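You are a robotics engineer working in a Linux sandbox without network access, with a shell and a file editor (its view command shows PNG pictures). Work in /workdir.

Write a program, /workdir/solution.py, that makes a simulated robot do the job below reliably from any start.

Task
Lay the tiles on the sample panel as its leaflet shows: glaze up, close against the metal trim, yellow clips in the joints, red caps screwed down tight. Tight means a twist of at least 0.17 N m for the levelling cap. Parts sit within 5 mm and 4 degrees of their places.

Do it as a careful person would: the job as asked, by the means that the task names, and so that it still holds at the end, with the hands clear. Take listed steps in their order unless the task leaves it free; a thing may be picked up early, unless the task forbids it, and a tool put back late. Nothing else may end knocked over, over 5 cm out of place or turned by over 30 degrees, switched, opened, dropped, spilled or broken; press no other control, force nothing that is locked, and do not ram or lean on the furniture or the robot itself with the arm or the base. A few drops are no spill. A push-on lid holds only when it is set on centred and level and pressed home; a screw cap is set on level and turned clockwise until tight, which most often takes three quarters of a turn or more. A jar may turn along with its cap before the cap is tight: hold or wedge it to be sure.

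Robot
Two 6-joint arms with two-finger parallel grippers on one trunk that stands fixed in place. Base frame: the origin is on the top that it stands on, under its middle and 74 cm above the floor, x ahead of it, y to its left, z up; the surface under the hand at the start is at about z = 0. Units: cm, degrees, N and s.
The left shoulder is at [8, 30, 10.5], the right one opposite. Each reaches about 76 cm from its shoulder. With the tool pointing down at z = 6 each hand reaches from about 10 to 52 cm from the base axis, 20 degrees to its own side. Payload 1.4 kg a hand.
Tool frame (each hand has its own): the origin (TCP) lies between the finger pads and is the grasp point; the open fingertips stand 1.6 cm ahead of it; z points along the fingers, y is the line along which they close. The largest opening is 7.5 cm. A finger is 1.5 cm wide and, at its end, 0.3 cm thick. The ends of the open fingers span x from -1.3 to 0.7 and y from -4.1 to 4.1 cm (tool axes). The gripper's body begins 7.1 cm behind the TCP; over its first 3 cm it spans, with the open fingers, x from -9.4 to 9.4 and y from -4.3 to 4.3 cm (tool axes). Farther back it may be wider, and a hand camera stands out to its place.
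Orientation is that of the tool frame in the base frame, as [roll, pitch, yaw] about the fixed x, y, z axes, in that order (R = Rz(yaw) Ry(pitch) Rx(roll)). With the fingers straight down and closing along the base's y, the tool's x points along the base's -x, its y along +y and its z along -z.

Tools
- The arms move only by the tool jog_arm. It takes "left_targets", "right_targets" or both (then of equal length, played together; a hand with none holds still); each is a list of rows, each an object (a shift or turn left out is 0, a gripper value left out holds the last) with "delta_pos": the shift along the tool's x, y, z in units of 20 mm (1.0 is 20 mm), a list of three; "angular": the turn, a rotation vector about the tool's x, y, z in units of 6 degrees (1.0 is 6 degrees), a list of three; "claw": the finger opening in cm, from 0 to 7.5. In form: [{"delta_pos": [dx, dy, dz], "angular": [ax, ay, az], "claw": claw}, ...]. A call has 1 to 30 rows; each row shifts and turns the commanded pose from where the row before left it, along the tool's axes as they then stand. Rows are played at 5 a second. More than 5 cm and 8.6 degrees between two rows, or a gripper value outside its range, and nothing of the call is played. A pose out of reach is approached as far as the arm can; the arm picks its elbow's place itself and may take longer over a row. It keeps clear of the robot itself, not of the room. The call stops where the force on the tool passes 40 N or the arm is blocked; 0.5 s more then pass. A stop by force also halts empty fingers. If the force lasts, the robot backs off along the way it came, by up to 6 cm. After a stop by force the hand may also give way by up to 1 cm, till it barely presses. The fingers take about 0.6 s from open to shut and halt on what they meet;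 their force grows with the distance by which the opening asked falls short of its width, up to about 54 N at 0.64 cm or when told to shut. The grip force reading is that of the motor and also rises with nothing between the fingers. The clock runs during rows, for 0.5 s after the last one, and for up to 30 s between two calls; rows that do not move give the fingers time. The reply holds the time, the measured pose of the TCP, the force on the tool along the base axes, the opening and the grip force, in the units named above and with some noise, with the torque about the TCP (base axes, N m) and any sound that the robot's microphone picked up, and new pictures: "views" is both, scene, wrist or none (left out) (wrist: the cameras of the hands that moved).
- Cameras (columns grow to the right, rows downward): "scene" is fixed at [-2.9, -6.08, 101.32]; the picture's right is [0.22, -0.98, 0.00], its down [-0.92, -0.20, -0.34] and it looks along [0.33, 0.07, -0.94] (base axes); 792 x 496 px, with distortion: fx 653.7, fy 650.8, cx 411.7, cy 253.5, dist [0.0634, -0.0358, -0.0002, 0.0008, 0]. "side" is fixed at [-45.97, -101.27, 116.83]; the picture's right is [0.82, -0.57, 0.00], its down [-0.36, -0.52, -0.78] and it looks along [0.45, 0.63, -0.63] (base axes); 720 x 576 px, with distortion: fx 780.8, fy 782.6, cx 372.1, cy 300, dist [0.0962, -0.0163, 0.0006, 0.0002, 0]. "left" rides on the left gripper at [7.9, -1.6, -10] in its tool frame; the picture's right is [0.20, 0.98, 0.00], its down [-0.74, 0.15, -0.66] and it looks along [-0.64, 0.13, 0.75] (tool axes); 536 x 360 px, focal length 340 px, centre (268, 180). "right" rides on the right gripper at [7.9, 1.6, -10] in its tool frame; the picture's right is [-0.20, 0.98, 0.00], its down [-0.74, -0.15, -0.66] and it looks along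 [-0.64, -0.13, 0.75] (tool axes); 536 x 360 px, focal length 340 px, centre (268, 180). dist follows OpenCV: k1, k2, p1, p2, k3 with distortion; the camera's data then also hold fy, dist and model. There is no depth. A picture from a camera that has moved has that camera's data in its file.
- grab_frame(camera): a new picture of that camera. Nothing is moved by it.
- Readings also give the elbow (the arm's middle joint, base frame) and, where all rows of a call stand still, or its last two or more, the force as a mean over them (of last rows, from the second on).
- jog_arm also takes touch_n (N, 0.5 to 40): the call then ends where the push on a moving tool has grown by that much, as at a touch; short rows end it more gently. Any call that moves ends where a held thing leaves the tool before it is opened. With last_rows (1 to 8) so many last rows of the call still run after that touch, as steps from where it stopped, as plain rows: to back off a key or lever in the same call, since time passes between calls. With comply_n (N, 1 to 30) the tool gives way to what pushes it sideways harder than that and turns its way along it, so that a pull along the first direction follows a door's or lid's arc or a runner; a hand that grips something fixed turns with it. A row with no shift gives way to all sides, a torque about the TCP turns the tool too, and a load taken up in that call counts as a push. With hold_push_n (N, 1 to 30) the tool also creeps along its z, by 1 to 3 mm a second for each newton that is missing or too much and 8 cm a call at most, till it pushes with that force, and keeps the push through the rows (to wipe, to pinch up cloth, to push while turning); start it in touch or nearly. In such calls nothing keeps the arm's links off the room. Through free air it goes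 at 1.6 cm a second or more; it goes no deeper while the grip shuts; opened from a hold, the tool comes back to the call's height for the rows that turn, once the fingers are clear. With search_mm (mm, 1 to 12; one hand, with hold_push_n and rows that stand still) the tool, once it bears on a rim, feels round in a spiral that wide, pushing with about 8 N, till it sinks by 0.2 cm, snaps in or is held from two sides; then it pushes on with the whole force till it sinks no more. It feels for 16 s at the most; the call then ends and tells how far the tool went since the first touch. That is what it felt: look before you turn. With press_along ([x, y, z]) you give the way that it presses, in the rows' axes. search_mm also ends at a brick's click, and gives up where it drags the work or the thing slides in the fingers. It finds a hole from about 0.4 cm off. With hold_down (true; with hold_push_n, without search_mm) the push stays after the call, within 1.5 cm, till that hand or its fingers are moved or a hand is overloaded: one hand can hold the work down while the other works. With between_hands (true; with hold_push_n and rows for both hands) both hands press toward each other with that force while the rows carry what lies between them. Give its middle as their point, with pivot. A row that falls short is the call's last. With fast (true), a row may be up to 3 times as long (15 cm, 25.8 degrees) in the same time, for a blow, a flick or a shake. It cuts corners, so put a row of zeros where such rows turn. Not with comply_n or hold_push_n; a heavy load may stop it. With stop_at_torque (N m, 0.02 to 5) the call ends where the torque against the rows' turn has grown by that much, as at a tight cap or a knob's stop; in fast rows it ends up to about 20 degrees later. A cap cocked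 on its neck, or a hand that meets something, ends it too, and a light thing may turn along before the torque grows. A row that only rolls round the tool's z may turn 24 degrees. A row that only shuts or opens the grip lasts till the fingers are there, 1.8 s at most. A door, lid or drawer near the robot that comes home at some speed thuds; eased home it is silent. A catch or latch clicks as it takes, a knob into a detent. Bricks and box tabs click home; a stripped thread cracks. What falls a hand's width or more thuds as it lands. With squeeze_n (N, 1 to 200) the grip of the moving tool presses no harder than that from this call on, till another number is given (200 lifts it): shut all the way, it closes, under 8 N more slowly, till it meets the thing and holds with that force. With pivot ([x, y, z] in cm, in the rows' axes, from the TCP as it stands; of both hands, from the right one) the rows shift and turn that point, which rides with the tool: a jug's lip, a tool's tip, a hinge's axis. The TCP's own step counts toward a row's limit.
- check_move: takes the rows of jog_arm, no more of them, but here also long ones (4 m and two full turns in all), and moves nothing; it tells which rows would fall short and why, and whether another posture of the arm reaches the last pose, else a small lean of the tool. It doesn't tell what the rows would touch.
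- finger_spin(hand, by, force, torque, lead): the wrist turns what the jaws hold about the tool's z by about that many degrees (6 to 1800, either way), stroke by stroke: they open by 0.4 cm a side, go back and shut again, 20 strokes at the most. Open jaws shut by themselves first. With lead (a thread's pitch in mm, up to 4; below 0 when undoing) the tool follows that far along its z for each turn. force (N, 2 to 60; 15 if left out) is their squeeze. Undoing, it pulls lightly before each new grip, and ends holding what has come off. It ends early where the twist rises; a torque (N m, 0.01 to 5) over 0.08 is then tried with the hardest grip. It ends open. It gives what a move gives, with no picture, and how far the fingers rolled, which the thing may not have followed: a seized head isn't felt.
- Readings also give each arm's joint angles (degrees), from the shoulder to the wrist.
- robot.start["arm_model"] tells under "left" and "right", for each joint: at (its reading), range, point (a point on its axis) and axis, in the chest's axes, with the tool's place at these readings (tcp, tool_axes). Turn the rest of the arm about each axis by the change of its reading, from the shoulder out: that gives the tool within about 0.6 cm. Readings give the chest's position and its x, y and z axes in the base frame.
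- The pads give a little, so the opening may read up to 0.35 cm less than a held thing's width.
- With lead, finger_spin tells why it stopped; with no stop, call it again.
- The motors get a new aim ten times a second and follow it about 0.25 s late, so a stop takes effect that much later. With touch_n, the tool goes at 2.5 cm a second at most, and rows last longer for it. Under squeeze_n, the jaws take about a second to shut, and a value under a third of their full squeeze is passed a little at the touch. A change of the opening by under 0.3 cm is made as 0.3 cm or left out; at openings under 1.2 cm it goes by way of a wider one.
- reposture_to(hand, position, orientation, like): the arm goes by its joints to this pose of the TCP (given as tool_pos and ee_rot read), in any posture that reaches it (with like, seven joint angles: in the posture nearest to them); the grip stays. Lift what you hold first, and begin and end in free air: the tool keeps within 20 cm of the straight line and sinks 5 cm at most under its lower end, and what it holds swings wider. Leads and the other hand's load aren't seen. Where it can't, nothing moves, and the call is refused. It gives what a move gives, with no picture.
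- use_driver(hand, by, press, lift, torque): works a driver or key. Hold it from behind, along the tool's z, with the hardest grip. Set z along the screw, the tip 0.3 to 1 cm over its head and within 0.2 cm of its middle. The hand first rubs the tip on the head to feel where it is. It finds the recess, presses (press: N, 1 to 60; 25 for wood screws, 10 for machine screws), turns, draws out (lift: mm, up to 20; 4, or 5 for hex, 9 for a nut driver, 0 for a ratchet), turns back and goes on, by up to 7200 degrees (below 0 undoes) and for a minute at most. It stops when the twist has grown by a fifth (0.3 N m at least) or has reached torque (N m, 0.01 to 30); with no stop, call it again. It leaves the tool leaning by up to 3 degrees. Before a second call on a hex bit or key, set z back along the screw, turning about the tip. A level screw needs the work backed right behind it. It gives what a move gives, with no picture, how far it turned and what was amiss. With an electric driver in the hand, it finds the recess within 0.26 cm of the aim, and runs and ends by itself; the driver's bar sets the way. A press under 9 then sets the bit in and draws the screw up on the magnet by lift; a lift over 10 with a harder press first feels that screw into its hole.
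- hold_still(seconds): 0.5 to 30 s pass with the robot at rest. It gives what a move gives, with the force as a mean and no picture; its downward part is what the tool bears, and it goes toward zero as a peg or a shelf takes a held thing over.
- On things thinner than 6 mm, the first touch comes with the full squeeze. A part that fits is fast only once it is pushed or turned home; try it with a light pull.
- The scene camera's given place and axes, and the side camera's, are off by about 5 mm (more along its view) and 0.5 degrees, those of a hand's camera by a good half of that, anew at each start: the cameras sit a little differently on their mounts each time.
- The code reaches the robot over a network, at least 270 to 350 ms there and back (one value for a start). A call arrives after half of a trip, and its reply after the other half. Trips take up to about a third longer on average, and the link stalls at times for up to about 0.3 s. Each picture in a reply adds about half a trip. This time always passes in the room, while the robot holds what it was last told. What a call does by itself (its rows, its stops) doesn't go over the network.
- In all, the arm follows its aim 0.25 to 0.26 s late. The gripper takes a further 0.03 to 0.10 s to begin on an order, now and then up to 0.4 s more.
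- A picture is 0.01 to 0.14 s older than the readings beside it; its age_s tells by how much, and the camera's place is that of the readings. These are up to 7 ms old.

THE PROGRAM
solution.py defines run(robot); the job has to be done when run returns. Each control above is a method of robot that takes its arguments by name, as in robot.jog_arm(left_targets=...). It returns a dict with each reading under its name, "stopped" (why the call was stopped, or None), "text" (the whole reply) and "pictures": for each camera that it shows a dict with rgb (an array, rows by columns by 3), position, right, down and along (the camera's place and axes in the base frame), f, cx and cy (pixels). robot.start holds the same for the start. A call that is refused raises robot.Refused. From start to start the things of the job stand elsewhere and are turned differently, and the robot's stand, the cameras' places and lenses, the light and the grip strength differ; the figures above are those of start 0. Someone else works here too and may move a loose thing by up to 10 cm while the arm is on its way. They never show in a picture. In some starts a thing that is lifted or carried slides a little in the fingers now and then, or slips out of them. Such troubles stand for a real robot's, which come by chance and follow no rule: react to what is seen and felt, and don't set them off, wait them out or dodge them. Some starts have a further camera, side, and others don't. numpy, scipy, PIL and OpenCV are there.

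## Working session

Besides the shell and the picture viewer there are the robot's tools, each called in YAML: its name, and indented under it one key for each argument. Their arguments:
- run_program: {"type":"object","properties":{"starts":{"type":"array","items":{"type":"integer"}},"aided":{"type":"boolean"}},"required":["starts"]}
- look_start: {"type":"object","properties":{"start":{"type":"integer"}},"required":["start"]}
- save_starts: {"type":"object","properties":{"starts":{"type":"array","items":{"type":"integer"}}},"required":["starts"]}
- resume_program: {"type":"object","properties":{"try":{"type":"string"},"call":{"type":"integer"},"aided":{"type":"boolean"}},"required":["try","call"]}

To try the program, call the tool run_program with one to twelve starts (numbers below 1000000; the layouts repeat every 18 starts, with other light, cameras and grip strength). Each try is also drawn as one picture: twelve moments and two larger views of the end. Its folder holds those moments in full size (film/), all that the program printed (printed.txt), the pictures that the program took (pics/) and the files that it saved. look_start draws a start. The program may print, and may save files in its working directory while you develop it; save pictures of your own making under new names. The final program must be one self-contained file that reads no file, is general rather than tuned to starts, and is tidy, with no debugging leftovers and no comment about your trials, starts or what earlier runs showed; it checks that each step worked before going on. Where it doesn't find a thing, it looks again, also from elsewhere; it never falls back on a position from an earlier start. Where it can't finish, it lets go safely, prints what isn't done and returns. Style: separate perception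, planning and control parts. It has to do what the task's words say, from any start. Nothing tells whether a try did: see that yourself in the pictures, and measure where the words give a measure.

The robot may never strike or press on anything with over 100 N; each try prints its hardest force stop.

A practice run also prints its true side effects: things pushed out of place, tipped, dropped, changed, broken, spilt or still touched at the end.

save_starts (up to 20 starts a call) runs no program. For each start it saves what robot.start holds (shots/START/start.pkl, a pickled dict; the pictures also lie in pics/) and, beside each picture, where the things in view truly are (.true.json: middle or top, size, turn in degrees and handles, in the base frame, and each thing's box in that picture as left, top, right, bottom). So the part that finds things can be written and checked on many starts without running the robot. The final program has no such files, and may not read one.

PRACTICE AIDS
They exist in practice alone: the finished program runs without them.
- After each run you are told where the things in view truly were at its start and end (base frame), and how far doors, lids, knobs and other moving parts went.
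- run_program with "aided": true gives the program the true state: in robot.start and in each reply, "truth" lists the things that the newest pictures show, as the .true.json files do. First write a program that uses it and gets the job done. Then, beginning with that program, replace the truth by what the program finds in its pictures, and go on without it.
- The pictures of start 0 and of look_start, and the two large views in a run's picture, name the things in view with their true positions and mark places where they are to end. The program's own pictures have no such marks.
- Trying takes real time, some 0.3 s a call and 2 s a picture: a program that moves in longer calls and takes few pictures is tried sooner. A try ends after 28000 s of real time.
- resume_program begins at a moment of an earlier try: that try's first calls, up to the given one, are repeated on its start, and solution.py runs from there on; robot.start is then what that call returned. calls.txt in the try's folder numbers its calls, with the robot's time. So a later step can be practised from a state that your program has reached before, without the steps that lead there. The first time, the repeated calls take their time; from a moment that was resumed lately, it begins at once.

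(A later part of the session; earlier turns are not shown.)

run_program:
  starts: [8,13,14,10,0,3,22,27]
  aided: true

```text
start 8: the program ran to its end; ended at 1507 s after 614 calls; force stops 0; side effects: none; picture: runs/037_start8/film.png
truly, at the start (base frame, cm): tile sample panel middle [38.5, -0.5, 2.7], turned -90.0 degrees; green brick tile middle [46.0, 27.0, 2.2], turned -90.0 degrees; white brick tile middle [46.0, -28.0, 2.2], turned -90.0 degrees; white brick tile middle [37.8, -28.0, 2.2], turned -90.0 degrees; green brick tile middle [37.8, 27.0, 2.2], turned -90.0 degrees; green brick tile middle [29.6, 27.0, 2.2], turned -90.0 degrees; white brick tile middle [29.6, -28.0, 2.2], turned -90.0 degrees; levelling clip middle [13.6, 21.8, 2.0], turned 143.0 degrees; levelling clip middle [24.4, 13.9, 2.9], turned 31.0 degrees; levelling clip middle [14.4, 11.5, 2.0], turned -116.0 degrees; levelling clip middle [13.1, -1.5, 2.0], turned -34.0 degrees; levelling cap middle [20.3, -4.2, 2.4], turned -171.0 degrees; levelling cap middle [20.4, -12.7, 2.4], turned -40.0 degrees; levelling cap middle [20.1, -24.7, 2.4], turned 38.0 degrees; levelling cap middle [23.0, -35.8, 2.4], turned 150.0 degrees; tile sample kit board middle [34.5, -0.5, 0.9], turned -90.0 degrees
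truly, at the end (base frame, cm): tile sample panel middle [38.5, -0.5, 2.7], turned -90.0 degrees; green brick tile middle [44.6, 7.2, 3.9], turned -90.0 degrees; white brick tile middle [44.6, -8.1, 3.9], turned -90.0 degrees; white brick tile middle [39.4, 7.2, 3.9], turned -89.0 degrees; green brick tile middle [42.1, 15.4, 5.3], turned -88.0 degrees; green brick tile middle [39.4, -8.1, 3.9], turned -89.0 degrees; white brick tile middle [29.6, -28.0, 2.2], turned -90.0 degrees; levelling clip middle [36.8, -11.2, 5.1], turned 90.0 degrees; levelling clip middle [36.8, 4.1, 5.1], turned -90.0 degrees; levelling clip middle [42.0, 10.0, 5.1], turned -90.0 degrees; levelling clip middle [42.0, -5.2, 5.1], turned -90.0 degrees; levelling cap middle [20.3, -4.2, 2.4], turned -171.0 degrees; levelling cap middle [20.4, -12.7, 2.4], turned -39.0 degrees; levelling cap middle [20.1, -24.7, 2.4], turned 38.0 degrees; levelling cap middle [23.0, -35.8, 2.4], turned 150.0 degrees; wax tin middle [23.0, 63.5, 1.0], turned -90.0 degrees
[614 1506] PRINT done 8

start 13: the program ran to its end; ended at 1595 s after 741 calls; force stops 0; side effects: none; picture: runs/037_start13/film.png
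truly, at the start (base frame, cm): tile sample panel middle [38.5, 19.5, 2.7], turned -90.0 degrees; green brick tile middle [46.0, 47.0, 2.2], turned -90.0 degrees; white brick tile middle [46.0, -8.0, 2.2], turned -90.0 degrees; white brick tile middle [37.8, -8.0, 2.2], turned -90.0 degrees; green brick tile middle [37.8, 47.0, 2.2], turned -90.0 degrees; green brick tile middle [29.6, 47.0, 2.2], turned -90.0 degrees; white brick tile middle [29.6, -8.0, 2.2], turned -90.0 degrees; levelling clip middle [21.7, 47.8, 2.9], turned 6.0 degrees; levelling clip middle [23.0, 42.1, 2.9], turned 43.0 degrees; levelling clip middle [23.0, 36.0, 2.9], turned 176.0 degrees; levelling clip middle [25.3, 25.8, 2.9], turned -18.0 degrees; levelling cap middle [23.0, 17.6, 2.4], turned 151.0 degrees; levelling cap middle [20.0, 9.0, 2.4], turned 171.0 degrees; levelling cap middle [13.9, 4.9, 1.5], turned 118.0 degrees; levelling cap middle [8.0, -6.6, 1.5], turned 152.0 degrees; wax tin middle [23.0, 83.5, 1.0], turned -90.0 degrees
truly, at the end (base frame, cm): tile sample panel middle [38.7, 19.5, 2.7], turned -90.0 degrees; green brick tile middle [44.7, 27.2, 3.9], turned -90.0 degrees; white brick tile middle [44.5, 12.2, 3.9], turned -89.0 degrees; white brick tile middle [39.4, 27.2, 3.9], turned -89.0 degrees; green brick tile middle [39.3, 12.1, 3.9], turned -87.0 degrees; green brick tile middle [34.1, 27.2, 3.9], turned -90.0 degrees; white brick tile middle [34.0, 12.0, 3.9], turned -89.0 degrees; levelling clip middle [36.8, 8.8, 5.1], turned -92.0 degrees; levelling clip middle [41.9, 14.9, 5.1], turned -91.0 degrees; levelling clip middle [36.9, 24.2, 5.1], turned 88.0 degrees; levelling clip middle [42.1, 30.2, 5.1], turned 88.0 degrees; levelling cap middle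 [41.9, 14.9, 5.8], turned 147.0 degrees; levelling cap middle [36.9, 24.2, 5.8], turned -168.0 degrees; levelling cap middle [42.1, 30.2, 5.8], turned 144.0 degrees; levelling cap middle [36.8, 8.8, 5.8], turned 42.0 degrees; wax tin middle [23.0, 83.5, 1.0], turned -90.0 degrees
[741 1594] PRINT done 14

start 14: the program ran to its end; ended at 1696 s after 749 calls; force stops 0; side effects: none; picture: runs/037_start14/film.png
truly, at the start (base frame, cm): tile sample panel middle [38.7, 12.0, 2.7], turned -90.0 degrees; green brick tile middle [46.1, 39.5, 2.2], turned -90.0 degrees; white brick tile middle [46.3, -15.5, 2.2], turned -90.0 degrees; white brick tile middle [38.1, -15.5, 2.2], turned -90.0 degrees; green brick tile middle [37.9, 39.5, 2.2], turned -90.0 degrees; green brick tile middle [29.7, 39.5, 2.2], turned -90.0 degrees; white brick tile middle [29.9, -15.5, 2.2], turned -90.0 degrees; levelling clip middle [18.6, 39.8, 2.6], turned -135.0 degrees; levelling clip middle [22.6, 27.1, 2.9], turned 127.0 degrees; levelling clip middle [13.3, 19.0, 2.0], turned -156.0 degrees; levelling clip middle [19.8, 16.1, 2.9], turned -149.0 degrees; levelling cap middle [24.2, 6.0, 2.4], turned 121.0 degrees; levelling cap middle [8.2, 6.0, 1.5], turned -31.0 degrees; levelling cap middle [23.3, -6.0, 2.4], turned -90.0 degrees; levelling cap middle [22.5, -20.8, 2.4], turned -55.0 degrees; tile sample kit board middle [34.7, 12.0, 0.9], turned -90.0 degrees
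truly, at the end (base frame, cm): tile sample panel middle [38.9, 12.1, 2.7], turned -90.0 degrees; green brick tile middle [44.9, 19.8, 3.9], turned -90.0 degrees; white brick tile middle [44.8, 4.5, 3.9], turned -89.0 degrees; white brick tile middle [34.3, 4.4, 3.9], turned -89.0 degrees; green brick tile middle [39.6, 4.6, 3.9], turned -87.0 degrees; green brick tile middle [34.4, 19.7, 3.9], turned -89.0 degrees; white brick tile middle [39.7, 19.7, 3.9], turned -88.0 degrees; levelling clip middle [37.1, 1.4, 5.1], turned 88.0 degrees; levelling clip middle [42.2, 22.7, 5.1], turned 88.0 degrees; levelling clip middle [37.1, 16.7, 5.1], turned 88.0 degrees; levelling clip middle [42.1, 7.4, 5.1], turned 89.0 degrees; levelling cap middle [42.2, 22.7, 5.8], turned 98.0 degrees; levelling cap middle [37.1, 16.7, 5.8], turned 15.0 degrees; levelling cap middle [42.1, 7.4, 5.8], turned -94.0 degrees; levelling cap middle [37.1, 1.4, 5.8], turned -34.0 degrees; wax tin middle [23.0, 73.5, 1.0], turned -90.0 degrees
[749 1695] PRINT done 14

start 10: the program ran to its end; ended at 1532 s after 708 calls; force stops 0; side effects: none; picture: runs/037_start10/film.png
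truly, at the start (base frame, cm): tile sample panel middle [38.5, 4.5, 2.7], turned -90.0 degrees; green brick tile middle [46.0, 32.0, 2.2], turned -90.0 degrees; white brick tile middle [46.0, -23.0, 2.2], turned -90.0 degrees; white brick tile middle [37.8, -23.0, 2.2], turned -90.0 degrees; green brick tile middle [37.8, 32.0, 2.2], turned -90.0 degrees; green brick tile middle [29.6, 32.0, 2.2], turned -90.0 degrees; white brick tile middle [29.6, -23.0, 2.2], turned -90.0 degrees; levelling clip middle [22.4, 32.9, 2.9], turned 25.0 degrees; levelling clip middle [23.0, 22.5, 2.9], turned -90.0 degrees; levelling clip middle [24.6, 12.2, 2.9], turned 4.0 degrees; levelling clip middle [18.0, 8.4, 2.5], turned 103.0 degrees; levelling cap middle [24.7, 2.8, 2.4], turned -137.0 degrees; levelling cap middle [10.8, 2.0, 1.5], turned 105.0 degrees; levelling cap middle [23.9, -9.9, 2.4], turned -153.0 degrees; levelling cap middle [13.5, -9.5, 1.5], turned -127.0 degrees; tile sample kit board middle [34.5, 4.5, 0.9], turned -90.0 degrees
truly, at the end (base frame, cm): tile sample panel middle [38.7, 4.5, 2.7], turned -90.0 degrees; green brick tile middle [44.7, 12.2, 3.9], turned -90.0 degrees; white brick tile middle [44.5, -2.9, 3.9], turned -89.0 degrees; white brick tile middle [39.5, 12.2, 3.9], turned -88.0 degrees; green brick tile middle [39.3, -2.9, 3.9], turned -87.0 degrees; green brick tile middle [34.2, 12.2, 3.9], turned -90.0 degrees; white brick tile middle [34.0, -3.1, 3.9], turned -88.0 degrees; levelling clip middle [42.0, 15.2, 5.1], turned -92.0 degrees; levelling clip middle [36.9, 9.2, 5.1], turned -93.0 degrees; levelling clip middle [41.8, 0.0, 5.1], turned -91.0 degrees; levelling clip middle [36.8, -6.2, 5.1], turned 89.0 degrees;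 levelling cap middle [36.9, 9.2, 5.8], turned -135.0 degrees; levelling cap middle [42.0, 15.2, 5.8], turned 68.0 degrees; levelling cap middle [36.8, -6.2, 5.8], turned -166.0 degrees; levelling cap middle [41.8, 0.0, 5.8], turned -103.0 degrees; wax tin middle [23.0, 68.5, 1.0], turned -90.0 degrees
[708 1531] PRINT done 14

start 0: the program ran to its end; ended at 666 s after 305 calls; force stops 0; side effects: none; picture: runs/037_start0/film.png
truly, at the start (base frame, cm): tile sample panel middle [38.5, 9.5, 2.7], turned -90.0 degrees; green brick tile middle [46.0, 37.0, 2.2], turned -90.0 degrees; white brick tile middle [46.0, -18.0, 2.2], turned -90.0 degrees; white brick tile middle [37.8, -18.0, 2.2], turned -90.0 degrees; green brick tile middle [37.8, 37.0, 2.2], turned -90.0 degrees; green brick tile middle [29.6, 37.0, 2.2], turned -90.0 degrees; white brick tile middle [29.6, -18.0, 2.2], turned -90.0 degrees; levelling clip middle [19.6, 35.0, 2.9], turned 61.0 degrees; levelling clip middle [23.0, 27.5, 2.9], turned -90.0 degrees; levelling clip middle [24.2, 22.5, 2.9], turned -28.0 degrees; levelling clip middle [17.9, 17.9, 2.5], turned 113.0 degrees; levelling cap middle [18.3, 5.3, 2.1], turned -112.0 degrees; levelling cap middle [18.7, -2.3, 2.2], turned -138.0 degrees; levelling cap middle [23.0, -8.5, 2.4], turned -90.0 degrees; levelling cap middle [11.9, -15.2, 1.5], turned 164.0 degrees; tile sample kit board middle [34.5, 9.5, 0.9], turned -90.0 degrees
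truly, at the end (base frame, cm): tile sample panel middle [38.4, 9.5, 2.7], turned -90.0 degrees; green brick tile middle [44.4, 17.2, 3.9], turned -90.0 degrees; white brick tile middle [44.5, 2.1, 3.9], turned -90.0 degrees; white brick tile middle [37.8, -18.0, 2.2], turned -90.0 degrees; green brick tile middle [42.2, 27.9, 4.0], turned -90.0 degrees; green brick tile middle [29.6, 37.0, 2.2], turned -90.0 degrees; white brick tile middle [39.2, 17.2, 3.9], turned -89.0 degrees; levelling clip middle [41.8, 4.9, 5.1], turned -90.0 degrees; levelling clip middle [23.0, 27.5, 2.9], turned -90.0 degrees; levelling clip middle [41.8, 20.2, 5.1], turned -90.0 degrees; levelling clip middle [17.9, 17.9, 2.5], turned 113.0 degrees; levelling cap middle [18.3, 5.3, 2.1], turned -112.0 degrees; levelling cap middle [18.7, -2.3, 2.2], turned -138.0 degrees; levelling cap middle [23.0, -8.5, 2.4], turned -90.0 degrees; levelling cap middle [11.9, -15.2, 1.5], turned 164.0 degrees; wax tin middle [23.0, 73.5, 1.0], turned -90.0 degrees
[305 666] PRINT done 5

start 3: the program ran to its end; ended at 1722 s after 797 calls; force stops 0; side effects: none; picture: runs/037_start3/film.png
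truly, at the start (base frame, cm): tile sample panel middle [38.5, 9.5, 2.7], turned -90.0 degrees; green brick tile middle [46.0, 37.0, 2.2], turned -90.0 degrees; white brick tile middle [46.0, -18.0, 2.2], turned -90.0 degrees; white brick tile middle [37.8, -18.0, 2.2], turned -90.0 degrees; green brick tile middle [37.8, 37.0, 2.2], turned -90.0 degrees; green brick tile middle [29.6, 37.0, 2.2], turned -90.0 degrees; white brick tile middle [29.6, -18.0, 2.2], turned -90.0 degrees; levelling clip middle [17.3, 38.7, 2.0], turned 64.0 degrees; levelling clip middle [23.1, 33.3, 2.9], turned 113.0 degrees; levelling clip middle [12.4, 12.6, 2.0], turned -143.0 degrees; levelling clip middle [24.4, 19.6, 2.9], turned -164.0 degrees; levelling cap middle [21.4, 5.8, 2.4], turned 149.0 degrees; levelling cap middle [23.0, -1.5, 2.4], turned -90.0 degrees; levelling cap middle [20.7, -7.8, 2.4], turned 35.0 degrees; levelling cap middle [9.7, -6.2, 1.5], turned 56.0 degrees; tile sample kit board middle [34.5, 9.5, 0.9], turned -90.0 degrees
truly, at the end (base frame, cm): tile sample panel middle [38.6, 9.6, 2.7], turned -90.0 degrees; green brick tile middle [44.7, 17.2, 3.9], turned -90.0 degrees; white brick tile middle [44.7, 1.9, 3.9], turned -90.0 degrees; white brick tile middle [34.0, 1.9, 3.9], turned -92.0 degrees; green brick tile middle [39.4, 2.2, 3.9], turned -89.0 degrees; green brick tile middle [34.0, 17.2, 3.9], turned -90.0 degrees; white brick tile middle [39.4, 17.2, 3.9], turned -89.0 degrees; levelling clip middle [36.8, -1.1, 5.1], turned 87.0 degrees; levelling clip middle [42.0, 20.2, 5.1], turned 88.0 degrees; levelling clip middle [36.8, 14.2, 5.1], turned 87.0 degrees; levelling clip middle [42.0, 4.9, 5.1], turned 88.0 degrees; levelling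 cap middle [36.8, 14.2, 5.8], turned 85.0 degrees; levelling cap middle [42.0, 20.2, 5.8], turned -76.0 degrees; levelling cap middle [36.8, -1.1, 5.8], turned -165.0 degrees; levelling cap middle [42.0, 4.9, 5.8], turned 84.0 degrees; brown mailer right inner wall middle [10.3, 80.9, 0.2], turned to 0.0 degrees (shut 90.0, open 0.0)
truly, parts that move: brown mailer right inner wall turns from 90 (shut) to 0 (open) degrees: 0 at the start, 0 to 0 on the way, 0 at the end
[797 1722] PRINT done 14

start 22: the program ran to its end; ended at 1543 s after 731 calls; force stops 0; side effects: none; picture: runs/037_start22/film.png
truly, at the start (base frame, cm): tile sample panel middle [38.5, 9.5, 2.7], turned -90.0 degrees; green brick tile middle [46.0, 37.0, 2.2], turned -90.0 degrees; white brick tile middle [46.0, -18.0, 2.2], turned -90.0 degrees; white brick tile middle [37.8, -18.0, 2.2], turned -90.0 degrees; green brick tile middle [37.8, 37.0, 2.2], turned -90.0 degrees; green brick tile middle [29.6, 37.0, 2.2], turned -90.0 degrees; white brick tile middle [29.6, -18.0, 2.2], turned -90.0 degrees; levelling clip middle [22.0, 37.3, 2.9], turned -85.0 degrees; levelling clip middle [18.1, 24.9, 2.6], turned -119.0 degrees; levelling clip middle [13.2, 16.4, 2.0], turned 173.0 degrees; levelling clip middle [23.0, 15.5, 2.9], turned -90.0 degrees; levelling cap middle [18.7, 3.9, 2.2], turned 112.0 degrees; levelling cap middle [8.3, 6.2, 1.5], turned 72.0 degrees; levelling cap middle [15.1, -4.9, 1.5], turned -100.0 degrees; levelling cap middle [7.6, -9.3, 1.5], turned -78.0 degrees; tile sample kit board middle [34.5, 9.5, 0.9], turned -90.0 degrees
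truly, at the end (base frame, cm): tile sample panel middle [38.6, 9.5, 2.7], turned -90.0 degrees; green brick tile middle [44.7, 17.2, 3.9], turned -90.0 degrees; white brick tile middle [44.6, 1.9, 3.9], turned -89.0 degrees; white brick tile middle [33.8, 2.0, 3.9], turned -90.0 degrees; green brick tile middle [39.3, 2.1, 3.9], turned -87.0 degrees; green brick tile middle [34.1, 17.2, 3.9], turned -89.0 degrees; white brick tile middle [39.4, 17.2, 3.9], turned -89.0 degrees; levelling clip middle [36.7, -1.2, 5.1], turned 88.0 degrees; levelling clip middle [36.8, 14.2, 5.1], turned -93.0 degrees; levelling clip middle [42.0, 20.2, 5.1], turned 88.0 degrees; levelling clip middle [41.9, 4.9, 5.1], turned -91.0 degrees; levelling cap middle [41.9, 4.9, 5.8], turned 128.0 degrees; levelling cap middle [36.8, 14.2, 5.8], turned 47.0 degrees; levelling cap middle [42.0, 20.2, 5.8], turned -123.0 degrees; levelling cap middle [36.7, -1.2, 5.8], turned -118.0 degrees; brown mailer right inner wall middle [10.3, 80.9, 0.2], turned to 0.0 degrees (shut 90.0, open 0.0)
truly, parts that move: brown mailer right inner wall turns from 90 (shut) to 0 (open) degrees: 0 at the start, 0 to 0 on the way, 0 at the end
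[731 1543] PRINT done 14

start 27: the program ran to its end; ended at 1969 s after 773 calls; force stops 0; side effects: none; picture: runs/037_start27/film.png
truly, at the start (base frame, cm): tile sample panel middle [38.5, 9.5, 2.7], turned -90.0 degrees; green brick tile middle [46.0, 37.0, 2.2], turned -90.0 degrees; white brick tile middle [46.0, -18.0, 2.2], turned -90.0 degrees; white brick tile middle [37.8, -18.0, 2.2], turned -90.0 degrees; green brick tile middle [37.8, 37.0, 2.2], turned -90.0 degrees; green brick tile middle [29.6, 37.0, 2.2], turned -90.0 degrees; white brick tile middle [29.6, -18.0, 2.2], turned -90.0 degrees; levelling clip middle [20.2, 35.3, 2.9], turned 102.0 degrees; levelling clip middle [17.2, 26.7, 2.3], turned -68.0 degrees; levelling clip middle [18.1, 20.4, 2.5], turned -94.0 degrees; levelling clip middle [16.0, 13.2, 0.9], turned 170.0 degrees; levelling cap middle [23.0, 5.5, 2.4], turned -90.0 degrees; levelling cap middle [19.6, -1.9, 2.4], turned 50.0 degrees; levelling cap middle [21.7, -9.2, 2.4], turned 126.0 degrees; levelling cap middle [20.2, -16.3, 2.4], turned 107.0 degrees; tile sample kit board middle [34.5, 9.5, 0.9], turned -90.0 degrees
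truly, at the end (base frame, cm): tile sample panel middle [38.5, 9.5, 2.7], turned -90.0 degrees; green brick tile middle [44.6, 17.2, 3.9], turned -90.0 degrees; white brick tile middle [44.6, 2.0, 3.9], turned -90.0 degrees; white brick tile middle [37.8, -18.0, 2.2], turned -90.0 degrees; green brick tile middle [44.5, 15.5, 4.8], turned -90.0 degrees; green brick tile middle [39.4, 2.1, 3.9], turned -89.0 degrees; white brick tile middle [39.3, 17.2, 3.9], turned -89.0 degrees; levelling clip middle [36.8, 14.1, 5.1], turned -90.0 degrees; levelling clip middle [41.9, 20.1, 5.1], turned 91.0 degrees; levelling clip middle [42.0, 4.9, 5.1], turned -90.0 degrees; levelling clip middle [36.7, -1.2, 5.1], turned 90.0 degrees; levelling cap middle [23.0, 5.5, 2.4], turned -90.0 degrees; levelling cap middle [19.6, -1.9, 2.4], turned 50.0 degrees; levelling cap middle [21.7, -9.2, 2.4], turned 126.0 degrees; levelling cap middle [22.5, -21.9, 2.4], turned 113.0 degrees; wax tin middle [23.0, 73.5, 1.0], turned -90.0 degrees
[773 1969] PRINT done 8
```

```bash
cd /workdir; for s in 8 0 27 13 14 10 3 22; do echo "=== $s"; grep -E "TESTDROP|PRINT|put aside|left the tool" runs/037_start$s/log.txt | grep -v "test: the held\|test drop" | cut -c1-110; done
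```

```text
=== 8
[59 125] TESTDROP white tile 10 14
[225 453] TESTDROP green tile 10 23
[285 577] TESTDROP clip 12 25
[369 760] PRINT Setback: no loose green tile is found.
[400 840] PRINT Setback: no loose green tile is found.
[432 928] PRINT Setback: no loose green tile is found.
[466 1029] PRINT Setback: no loose green tile is found.
[500 1137] PRINT Setback: no loose green tile is found.
[536 1245] PRINT Setback: no loose green tile is found.
[574 1381] PRINT Setback: no loose green tile is found.
[610 1498] PRINT Setback: no loose green tile is found.
[610 1498] PRINT Giving up a step fails again and again
[614 1506] PRINT done 8
=== 0
[159 315] TESTDROP white tile 10 22
[219 437] TESTDROP green tile 10 23
[234 471] PRINT Setback: the fingers miss the green tile.
[248 504] PRINT Setback: the fingers miss the green tile.
[257 527] PRINT Setback: a green tile lies where no hand can take it.
[266 559] PRINT Setback: the green tile is not where it was.
[280 594] PRINT Setback: the fingers miss the green tile.
[287 614] PRINT Setback: a green tile lies where no hand can take it.
[301 656] PRINT Setback: the fingers miss the green tile.
[301 656] PRINT Giving up a step fails again and again
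[305 666] PRINT done 5
=== 27
[61 128] TESTDROP white tile 10 14
[120 245] TESTDROP clip 6 34
[228 447] TESTDROP green tile 12 23
[238 475] PRINT Setback: the green tile is not where it was.
[247 500] PRINT Setback: the green tile is not where it was.
[256 525] PRINT Setback: a green tile lies where no hand can take it.
[269 560] PRINT Setback: the fingers miss the green tile.
[276 578] PRINT Setback: a green tile lies where no hand can take it.
[334 692] TESTDROP clip 6 34
[382 787] put aside clip [15.3 8.1 1.04] tilt 14
[392 813] TESTDROP clip 14 16
[463 1005] PRINT Setback: no loose green tile is found.
[503 1120] PRINT Setback: no loose green tile is found.
[546 1257] PRINT Setback: no loose green tile is found.
[584 1367] PRINT Setback: no loose green tile is found.
[625 1487] PRINT Setback: no loose green tile is found.
[673 1655] PRINT Setback: no loose green tile is found.
[724 1828] PRINT Setback: no loose green tile is found.
[769 1961] PRINT Setback: no loose green tile is found.
[769 1961] PRINT Giving up a step fails again and again
[773 1969] PRINT done 8
=== 13
[98 188] TESTDROP clip 16 18
[139 274] TESTDROP clip 20 26
[246 474] TESTDROP clip 13 20
[312 604] TESTDROP green tile 9 17
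[405 811] TESTDROP white tile 9 16
[463 919] TESTDROP cap 4 18
[741 1594] PRINT done 14
=== 14
[197 395] TESTDROP on ribs
[245 488] PRINT Setback: the clip is not where it was.
[316 651] PRINT Setback: the clip of row 2, right stands beside its lane.
[367 773] TESTDROP green tile 4 18
[603 1318] TESTDROP cap 10 19
[749 1695] PRINT done 14
=== 10
[63 135] TESTDROP on ribs
[152 301] TESTDROP clip 7 21
[302 600] TESTDROP clip 3 17
[347 691] TESTDROP green tile 12 17
[572 1193] TESTDROP cap 3 14
[708 1531] PRINT done 14
=== 3
[61 127] TESTDROP white tile 4 14
[146 289] TESTDROP clip 15 23
[193 384] TESTDROP on ribs
[291 554] TESTDROP clip 6 29
[308 589] PRINT Setback: the clip is not seen in the hand.
[317 606] put aside clip [22.09 15.1 0.72] tilt 0
[325 629] PRINT Setback: the left arm stopped: a pose is out of reach.
[375 730] put aside clip [15.87 0.54 1.14] tilt 36
[385 755] TESTDROP clip 14 15
[695 1462] TESTDROP cap 13 14
[717 1520] put aside cap [21.06 -4.87 3.34] tilt 114
[733 1561] put aside cap [22.32 -5.28 1.69] tilt 25
[797 1722] PRINT done 14
=== 22
[28 69] TESTDROP on ribs
[152 293] TESTDROP clip 14 15
[238 453] TESTDROP on ribs
[292 550] TESTDROP clip 14 15
[333 631] TESTDROP clip 14 33
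[413 784] TESTDROP white tile 4 16
[731 1543] PRINT done 14
```

```bash
cd /workdir; for s in 13 10 22; do python dev/hist.py 037_start$s | grep -E "T2R|T1R|END|PANEL" | cut -c1-200 | tail -32; grep -E "checkpoint" runs/037_start$s/log.txt | cut -c1-50 | tr '\n' ' ' | sed 's/== checkpoint//g'; echo; done
```

```text
222 T2R(-1.2 0.3 0 tilt1)
224 T2R(-1.1 0.1 0 tilt1)
225 T2R(-1.1 0 0 tilt1)
227 T2R(-1.1 0 0)
232 T2R(-0.3 0.2 0)
233 T2R(-0.1 0.2 0)
234 T2R(0 0.2 0)
298 T2R(0.1 0.2 1) c2R(0.2 -0.1 0)
299 T2R(0.1 0.2 2) c2R(0.3 -0.1 0)
526 T2L(0.1 0 1) T2R(0.2 0.2 2) c1L(0.2 0 -3)
532 PANEL 38.6 19.5 -90 T1L(0 0 0) T1R(0 0.2 0) T2L(0 0 0) T2R(0.1 0.2 2) T3L(0.1 0 0) T3R(0 0.1 0) c2R(0.2 0 0) c1R(0 0 0) c2L(0.1 0 0) c1L(0.1 0 -4)
566 T2R(0.1 0.2 1) c1R(0.1 0 0)
576 T2R(0.1 0.2 2) c1R(0.1 0 0 tilt1)
584 T2R(0 0.2 2) c1R(0.1 0 -2 tilt1)
588 T2R(0 0.2 1) c2R(0.2 0 1) c1R(0.1 0 -2 tilt1)
589 T1R(0 0.2 0 tilt1) T2R(0 0.2 1 tilt1) c2R(0.1 0 1)
590 T1R(0 0.2 0) T2R(0 0.2 0) c2R(0.1 0 0) c1R(0.1 0 -3)
592 T1R(0 0.2 0 tilt1) T2R(0 0.3 0 tilt1) c2R(0 0 0) c1R(0.1 0 -3 tilt1)
594 T2R(0 0.3 -1 tilt1)
598 T1R(0 0.2 0) T2R(0 0.3 -1) c1R(0.1 0 -4)
608 T2R(0 0.3 0)
642 T2R(0 0.2 0) c2L(0.2 0 -3)
667 T1R(0.1 0.2 0) c2L(0.3 0 -3)
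671 T1L(0 0 0) T1R(0 0.1 0) T2L(0.1 -0.1 1) T3L(0.1 0 0) c1R(0.1 -0.1 -3) c2L(0.2 0 -3) c1L(0.1 0 -2)
672 T1R(0.1 0.1 0) T2L(0.1 0 1) T3L(0.1 -0.1 0)
696 T1R(0.1 0.2 0) T2R(0.1 0.2 0) c2R(0.2 0 0 tilt1)
698 T2R(0.1 0.2 1)
726 T2R(0.2 0.2 1) c1R(0.2 0 -2)
731 PANEL 38.7 19.5 -90 T1L(0 0 0) T1R(0 0.1 0) T2L(0 0 1) T2R(0.1 0.1 1) T3L(0 0 0) T3R(0.1 0.2 -1) c2R(0.2 0 -4) c1R(0.1 -0.1 -2) c2L(0.2 0 -2) c1L(0 0 -2)
733 T1R(-0.2 0.3 1) T2R(-0.1 0.1 3) T3R(-0.1 0.1 1) c2R(0.1 -0.1 -2) c1R(-0.1 0 -1) c1L(0.1 0 -2)
734 T2R(-0.1 0.2 3)
END T1L(0 0 0) T1R(-0.2 0.3 1) T2L(0 0 1) T2R(-0.1 0.2 3) T3L(0 0 0) T3R(-0.1 0.1 1) c1L(0.1 0 -2) c1R(-0.1 0 -1) c2L(0.2 0 -2) c2R(0.1 -0.1 -2)
[16 48]  prepared [51 106]  green tile of row 1, left [86 166]  white tile of row 1, right [132 260]  clip of row 1, left [147 298]  clip of row 1, left [175 349]  clip of row 1, right [206 403]  white tile of row 2, left [238 460]  green tile of row 2, right [278 538]  clip of row 2, left [302 585]  clip of row 2, right [396 795]  green tile of row 3, left [413 832]  clip of row 2, right [454 902]  white tile of row 3, right [537 1100]  cap of row 1, left [602 1258]  cap of row 1, right [675 1428]  cap of row 2, left [737 1586]  cap of row 2, right 
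96 T1R(-1.2 0.1 0)
103 T1R(-0.2 0 2)
104 T1R(0.1 0 0)
237 T2R(-1.4 -1.1 0 tilt1)
241 T2R(-1.1 -1.3 0)
242 T2R(-1.3 -1.0 0 tilt1)
243 T2R(-1.5 -0.8 0 tilt1)
244 T2R(-1.4 -0.4 0)
245 T2R(-1.4 0.1 0)
246 T2R(-1.3 0.3 0 tilt1) c1L(0.1 0 0)
248 T2R(-1.1 0 0 tilt1)
252 T2R(-1.1 0 0)
257 T2R(-0.4 0 -1)
258 T2R(-0.3 0.1 -1)
263 T2R(0 0.1 0)
265 T2R(0.1 0.1 0)
336 T2R(0.2 0.1 1) c2R(0.3 -0.1 1)
497 PANEL 38.6 4.5 -90 T1L(0 0 0 tilt1) T1R(0 0 0) T2L(0 0 0 tilt1) T2R(0.1 0.1 1) T3L(0.1 0 0) T3R(0.1 0.1 0) c1L(0.1 0 -4 tilt1) c2L(0.1 -0.1 0) c1R(0.1 0 0) c2R(0.2 -0.1 1)
527 T2R(0.1 0.2 1) c1L(0.1 0 -3) c1R(0.1 0 -3)
552 T2R(0.1 0.2 2)
553 T1R(0 0 0 tilt1) T2R(0.1 0.2 1 tilt1) c1R(0.1 0 -3 tilt1)
555 T2R(0 0.2 0 tilt1) c2R(0.1 0 0)
559 T2R(0 0.3 -1 tilt1)
562 T2R(0 0.2 -1 tilt1) c2R(0.1 0 0)
563 T1R(0 0 0) T2R(0 0.2 0) c1R(0.1 0 -4)
654 T1R(0.1 0 0) T2R(0.1 0.2 0) c2R(0.1 -0.1 0)
692 T2R(0.1 0.2 1) c1R(0.1 0 -2) c2R(0.2 0 -3)
694 PANEL 38.7 4.5 -90 T1L(0 0 0) T1R(0 0 0) T2R(0 0.2 1) T3L(0.1 0 0) T3R(0.1 0.2 -1) c1L(0 0 -2) c2L(0.2 0 -3) c1R(0.1 0 -2) c2R(0.1 0 -3)
698 T2R(0.1 0.2 1)
700 T1R(-0.2 0.1 1) T2R(-0.1 0.2 3) T3R(-0.1 0.1 1) c1R(-0.2 0.1 -1) c2R(0.1 -0.1 -2)
701 T1R(-0.2 0.2 1) T3R(-0.1 0 2) c2R(0.1 -0.1 -1)
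END T1L(0 0 0) T1R(-0.2 0.2 1) T2L(0.1 0 2) T2R(-0.1 0.2 3) T3L(0.1 0 0) T3R(-0.1 0 2) c1L(0 0 -2) c1R(-0.2 0.1 -1) c2L(0.2 0 -3) c2R(0.1 -0.1 -1)
[16 46]  prepared [51 105]  green tile of row 1, left [109 215]  white tile of row 1, right [145 288]  clip of row 1, left [160 322]  clip of row 1, left [187 377]  clip of row 1, right [227 452]  white tile of row 2, left [269 533]  green tile of row 2, right [293 578]  clip of row 2, left [311 624]  clip of row 2, left [339 676]  clip of row 2, right [394 778]  green tile of row 3, left [434 851]  white tile of row 3, right [504 1029]  cap of row 1, left [565 1180]  cap of row 1, right [640 1362]  cap of row 2, left [704 1522]  cap of row 2, right 
104 T1R(-0.3 0 1)
105 T1R(-0.1 -0.1 1)
183 T1R(0.1 -0.1 0) c1R(0.1 -0.1 0)
238 T2R(-1.0 -1.2 0)
239 T2R(-1.1 -1.2 0)
251 T2R(-1.2 -1.2 0)
257 T2R(-1.2 -1.3 0)
258 T2R(-1.2 -0.9 0 tilt1)
259 T2R(-1.3 -0.5 0 tilt1)
260 T2R(-1.1 -0.1 0 tilt1)
261 T2R(-1.1 0.3 0 tilt1)
264 T2R(-1.0 0.2 0 tilt1)
265 T2R(-0.9 0.1 0 tilt1)
266 T2R(-1.0 0.1 0 tilt1)
267 T2R(-1.0 0.1 0)
272 T2R(-0.5 0.2 -1)
273 T2R(-0.1 0.2 -2)
278 T2R(0.1 0.2 -1)
279 T2R(0.2 0.2 0) c1R(0.2 0 0)
280 T2R(0.2 0.2 1)
530 PANEL 38.6 9.5 -90 T1L(0 0 0 tilt1) T1R(0 -0.1 0) T2R(0.1 0.2 1) T3L(0 0 0) T2L(0 0 0 tilt1) c2R(0.2 -0.1 0) c2L(0 0 0) c1L(0.1 0 -3 tilt1) c1R(0.1 0 0)
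552 T3R(0 0 1) T2R(-0.1 0.2 2) c2R(0.1 0 1) c1R(0 0 0 tilt1)
572 T2R(-0.1 0.2 1) c1R(0.1 0 1 tilt1)
583 T2R(-0.1 0.2 2) c1R(0.1 0 -3)
589 T2R(-0.1 0.3 1)
593 T2R(-0.1 0.3 0)
655 T2R(-0.1 0.3 1)
664 T1R(0.1 -0.1 0)
683 T2R(0 0.3 1) c2R(0.1 -0.1 0)
710 T3R(-0.2 0.2 -2) T2R(0 0.2 2) c2R(0.1 0 -3)
723 T1R(0 0 1) T3R(-0.2 0.1 0) T2R(0 0.2 3) c2R(0.1 -0.1 -2) c1R(0 0 -1)
END T1L(0.1 0 0) T1R(0 0 1) T2L(0.1 0 1) T2R(0 0.2 3) T3L(0.1 0 1) T3R(-0.2 0.1 0) c1L(0.1 0 -2) c1R(0 0 -1) c2L(0.2 0 -3) c2R(0.1 -0.1 -2)
[16 45]  prepared [74 144]  green tile of row 1, left [110 211]  white tile of row 1, right [144 280]  clip of row 1, left [160 316]  clip of row 1, left [188 366]  clip of row 1, right [227 429]  white tile of row 2, left [284 536]  green tile of row 2, right [325 615]  clip of row 2, left [341 652]  clip of row 2, left [368 703]  clip of row 2, right [404 763]  green tile of row 3, left [421 806]  clip of row 2, right [462 880]  white tile of row 3, right [535 1059]  cap of row 1, left [600 1216]  cap of row 1, right [669 1379]  cap of row 2, left [727 1533]  cap of row 2, right 
```

```bash
cd /workdir; ls; ls dev src; wc -l src/*; ls -d */ | head -80
```

```text
dev
pics
runs
shots
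solution.py
src
start0
dev:
ba.py
ba0.pkl
ba1.pkl
ba2.py
base0.py
build.py
caps.py
ck.py
ck_tmp.pkl
crop.py
drag.py
drop_a_cap.pkl
drop_a_clip.pkl
drop_a_tile.pkl
drop_b_cap.pkl
drop_b_clip.pkl
drop_b_tile.pkl
ed.py
edge_rows.pkl
films.py
fing.pkl
fing.py
fing2.py
g.py
h.py
hist.py
hook.py
jl.py
kfit.py
kfit2.py
kin.py
l15.png
leaf.py
leafs.png
lg.sh
lib.py
m.png
m2.png
mkck.py
mont.py
mont0.png
mont1.png
mont2.png
moved.py
mt.py
off.py
pert_a.pkl
pert_ax.pkl
pert_base.pkl
pert_bx.pkl
pert_cx.pkl
pert_dx.pkl
sh.py
shape.py
shape2.py
slips.py
t.py
t_blob.py
t_cap2.py
t_col.py
t_depth.py
t_drop.py
t_edge.py
t_hcap.py
t_held.py
t_loc.py
t_pan.py
t_pan2.py
t_pan3.py
t_pan4.py
t_pan5.py
t_pert.py
t_plan.py
t_scene.py
t_slide.py
t_tile.py
t_why.py
tab.py
tight.py
tl.py
tr.py
tw.py
u.py
x1.py
x2.py
x3.py
x4.py
x5.py
zoom.py

src:
10_geometry.py
20_kit.py
30_vision.py
35_finders.py
40_state.py
50_planning.py
60_control.py
70_job.py
   194 src/10_geometry.py
   116 src/20_kit.py
   333 src/30_vision.py
   241 src/35_finders.py
   476 src/40_state.py
   444 src/50_planning.py
   289 src/60_control.py
   474 src/70_job.py
  2567 total
dev/
pics/
runs/
shots/
src/
start0/
```

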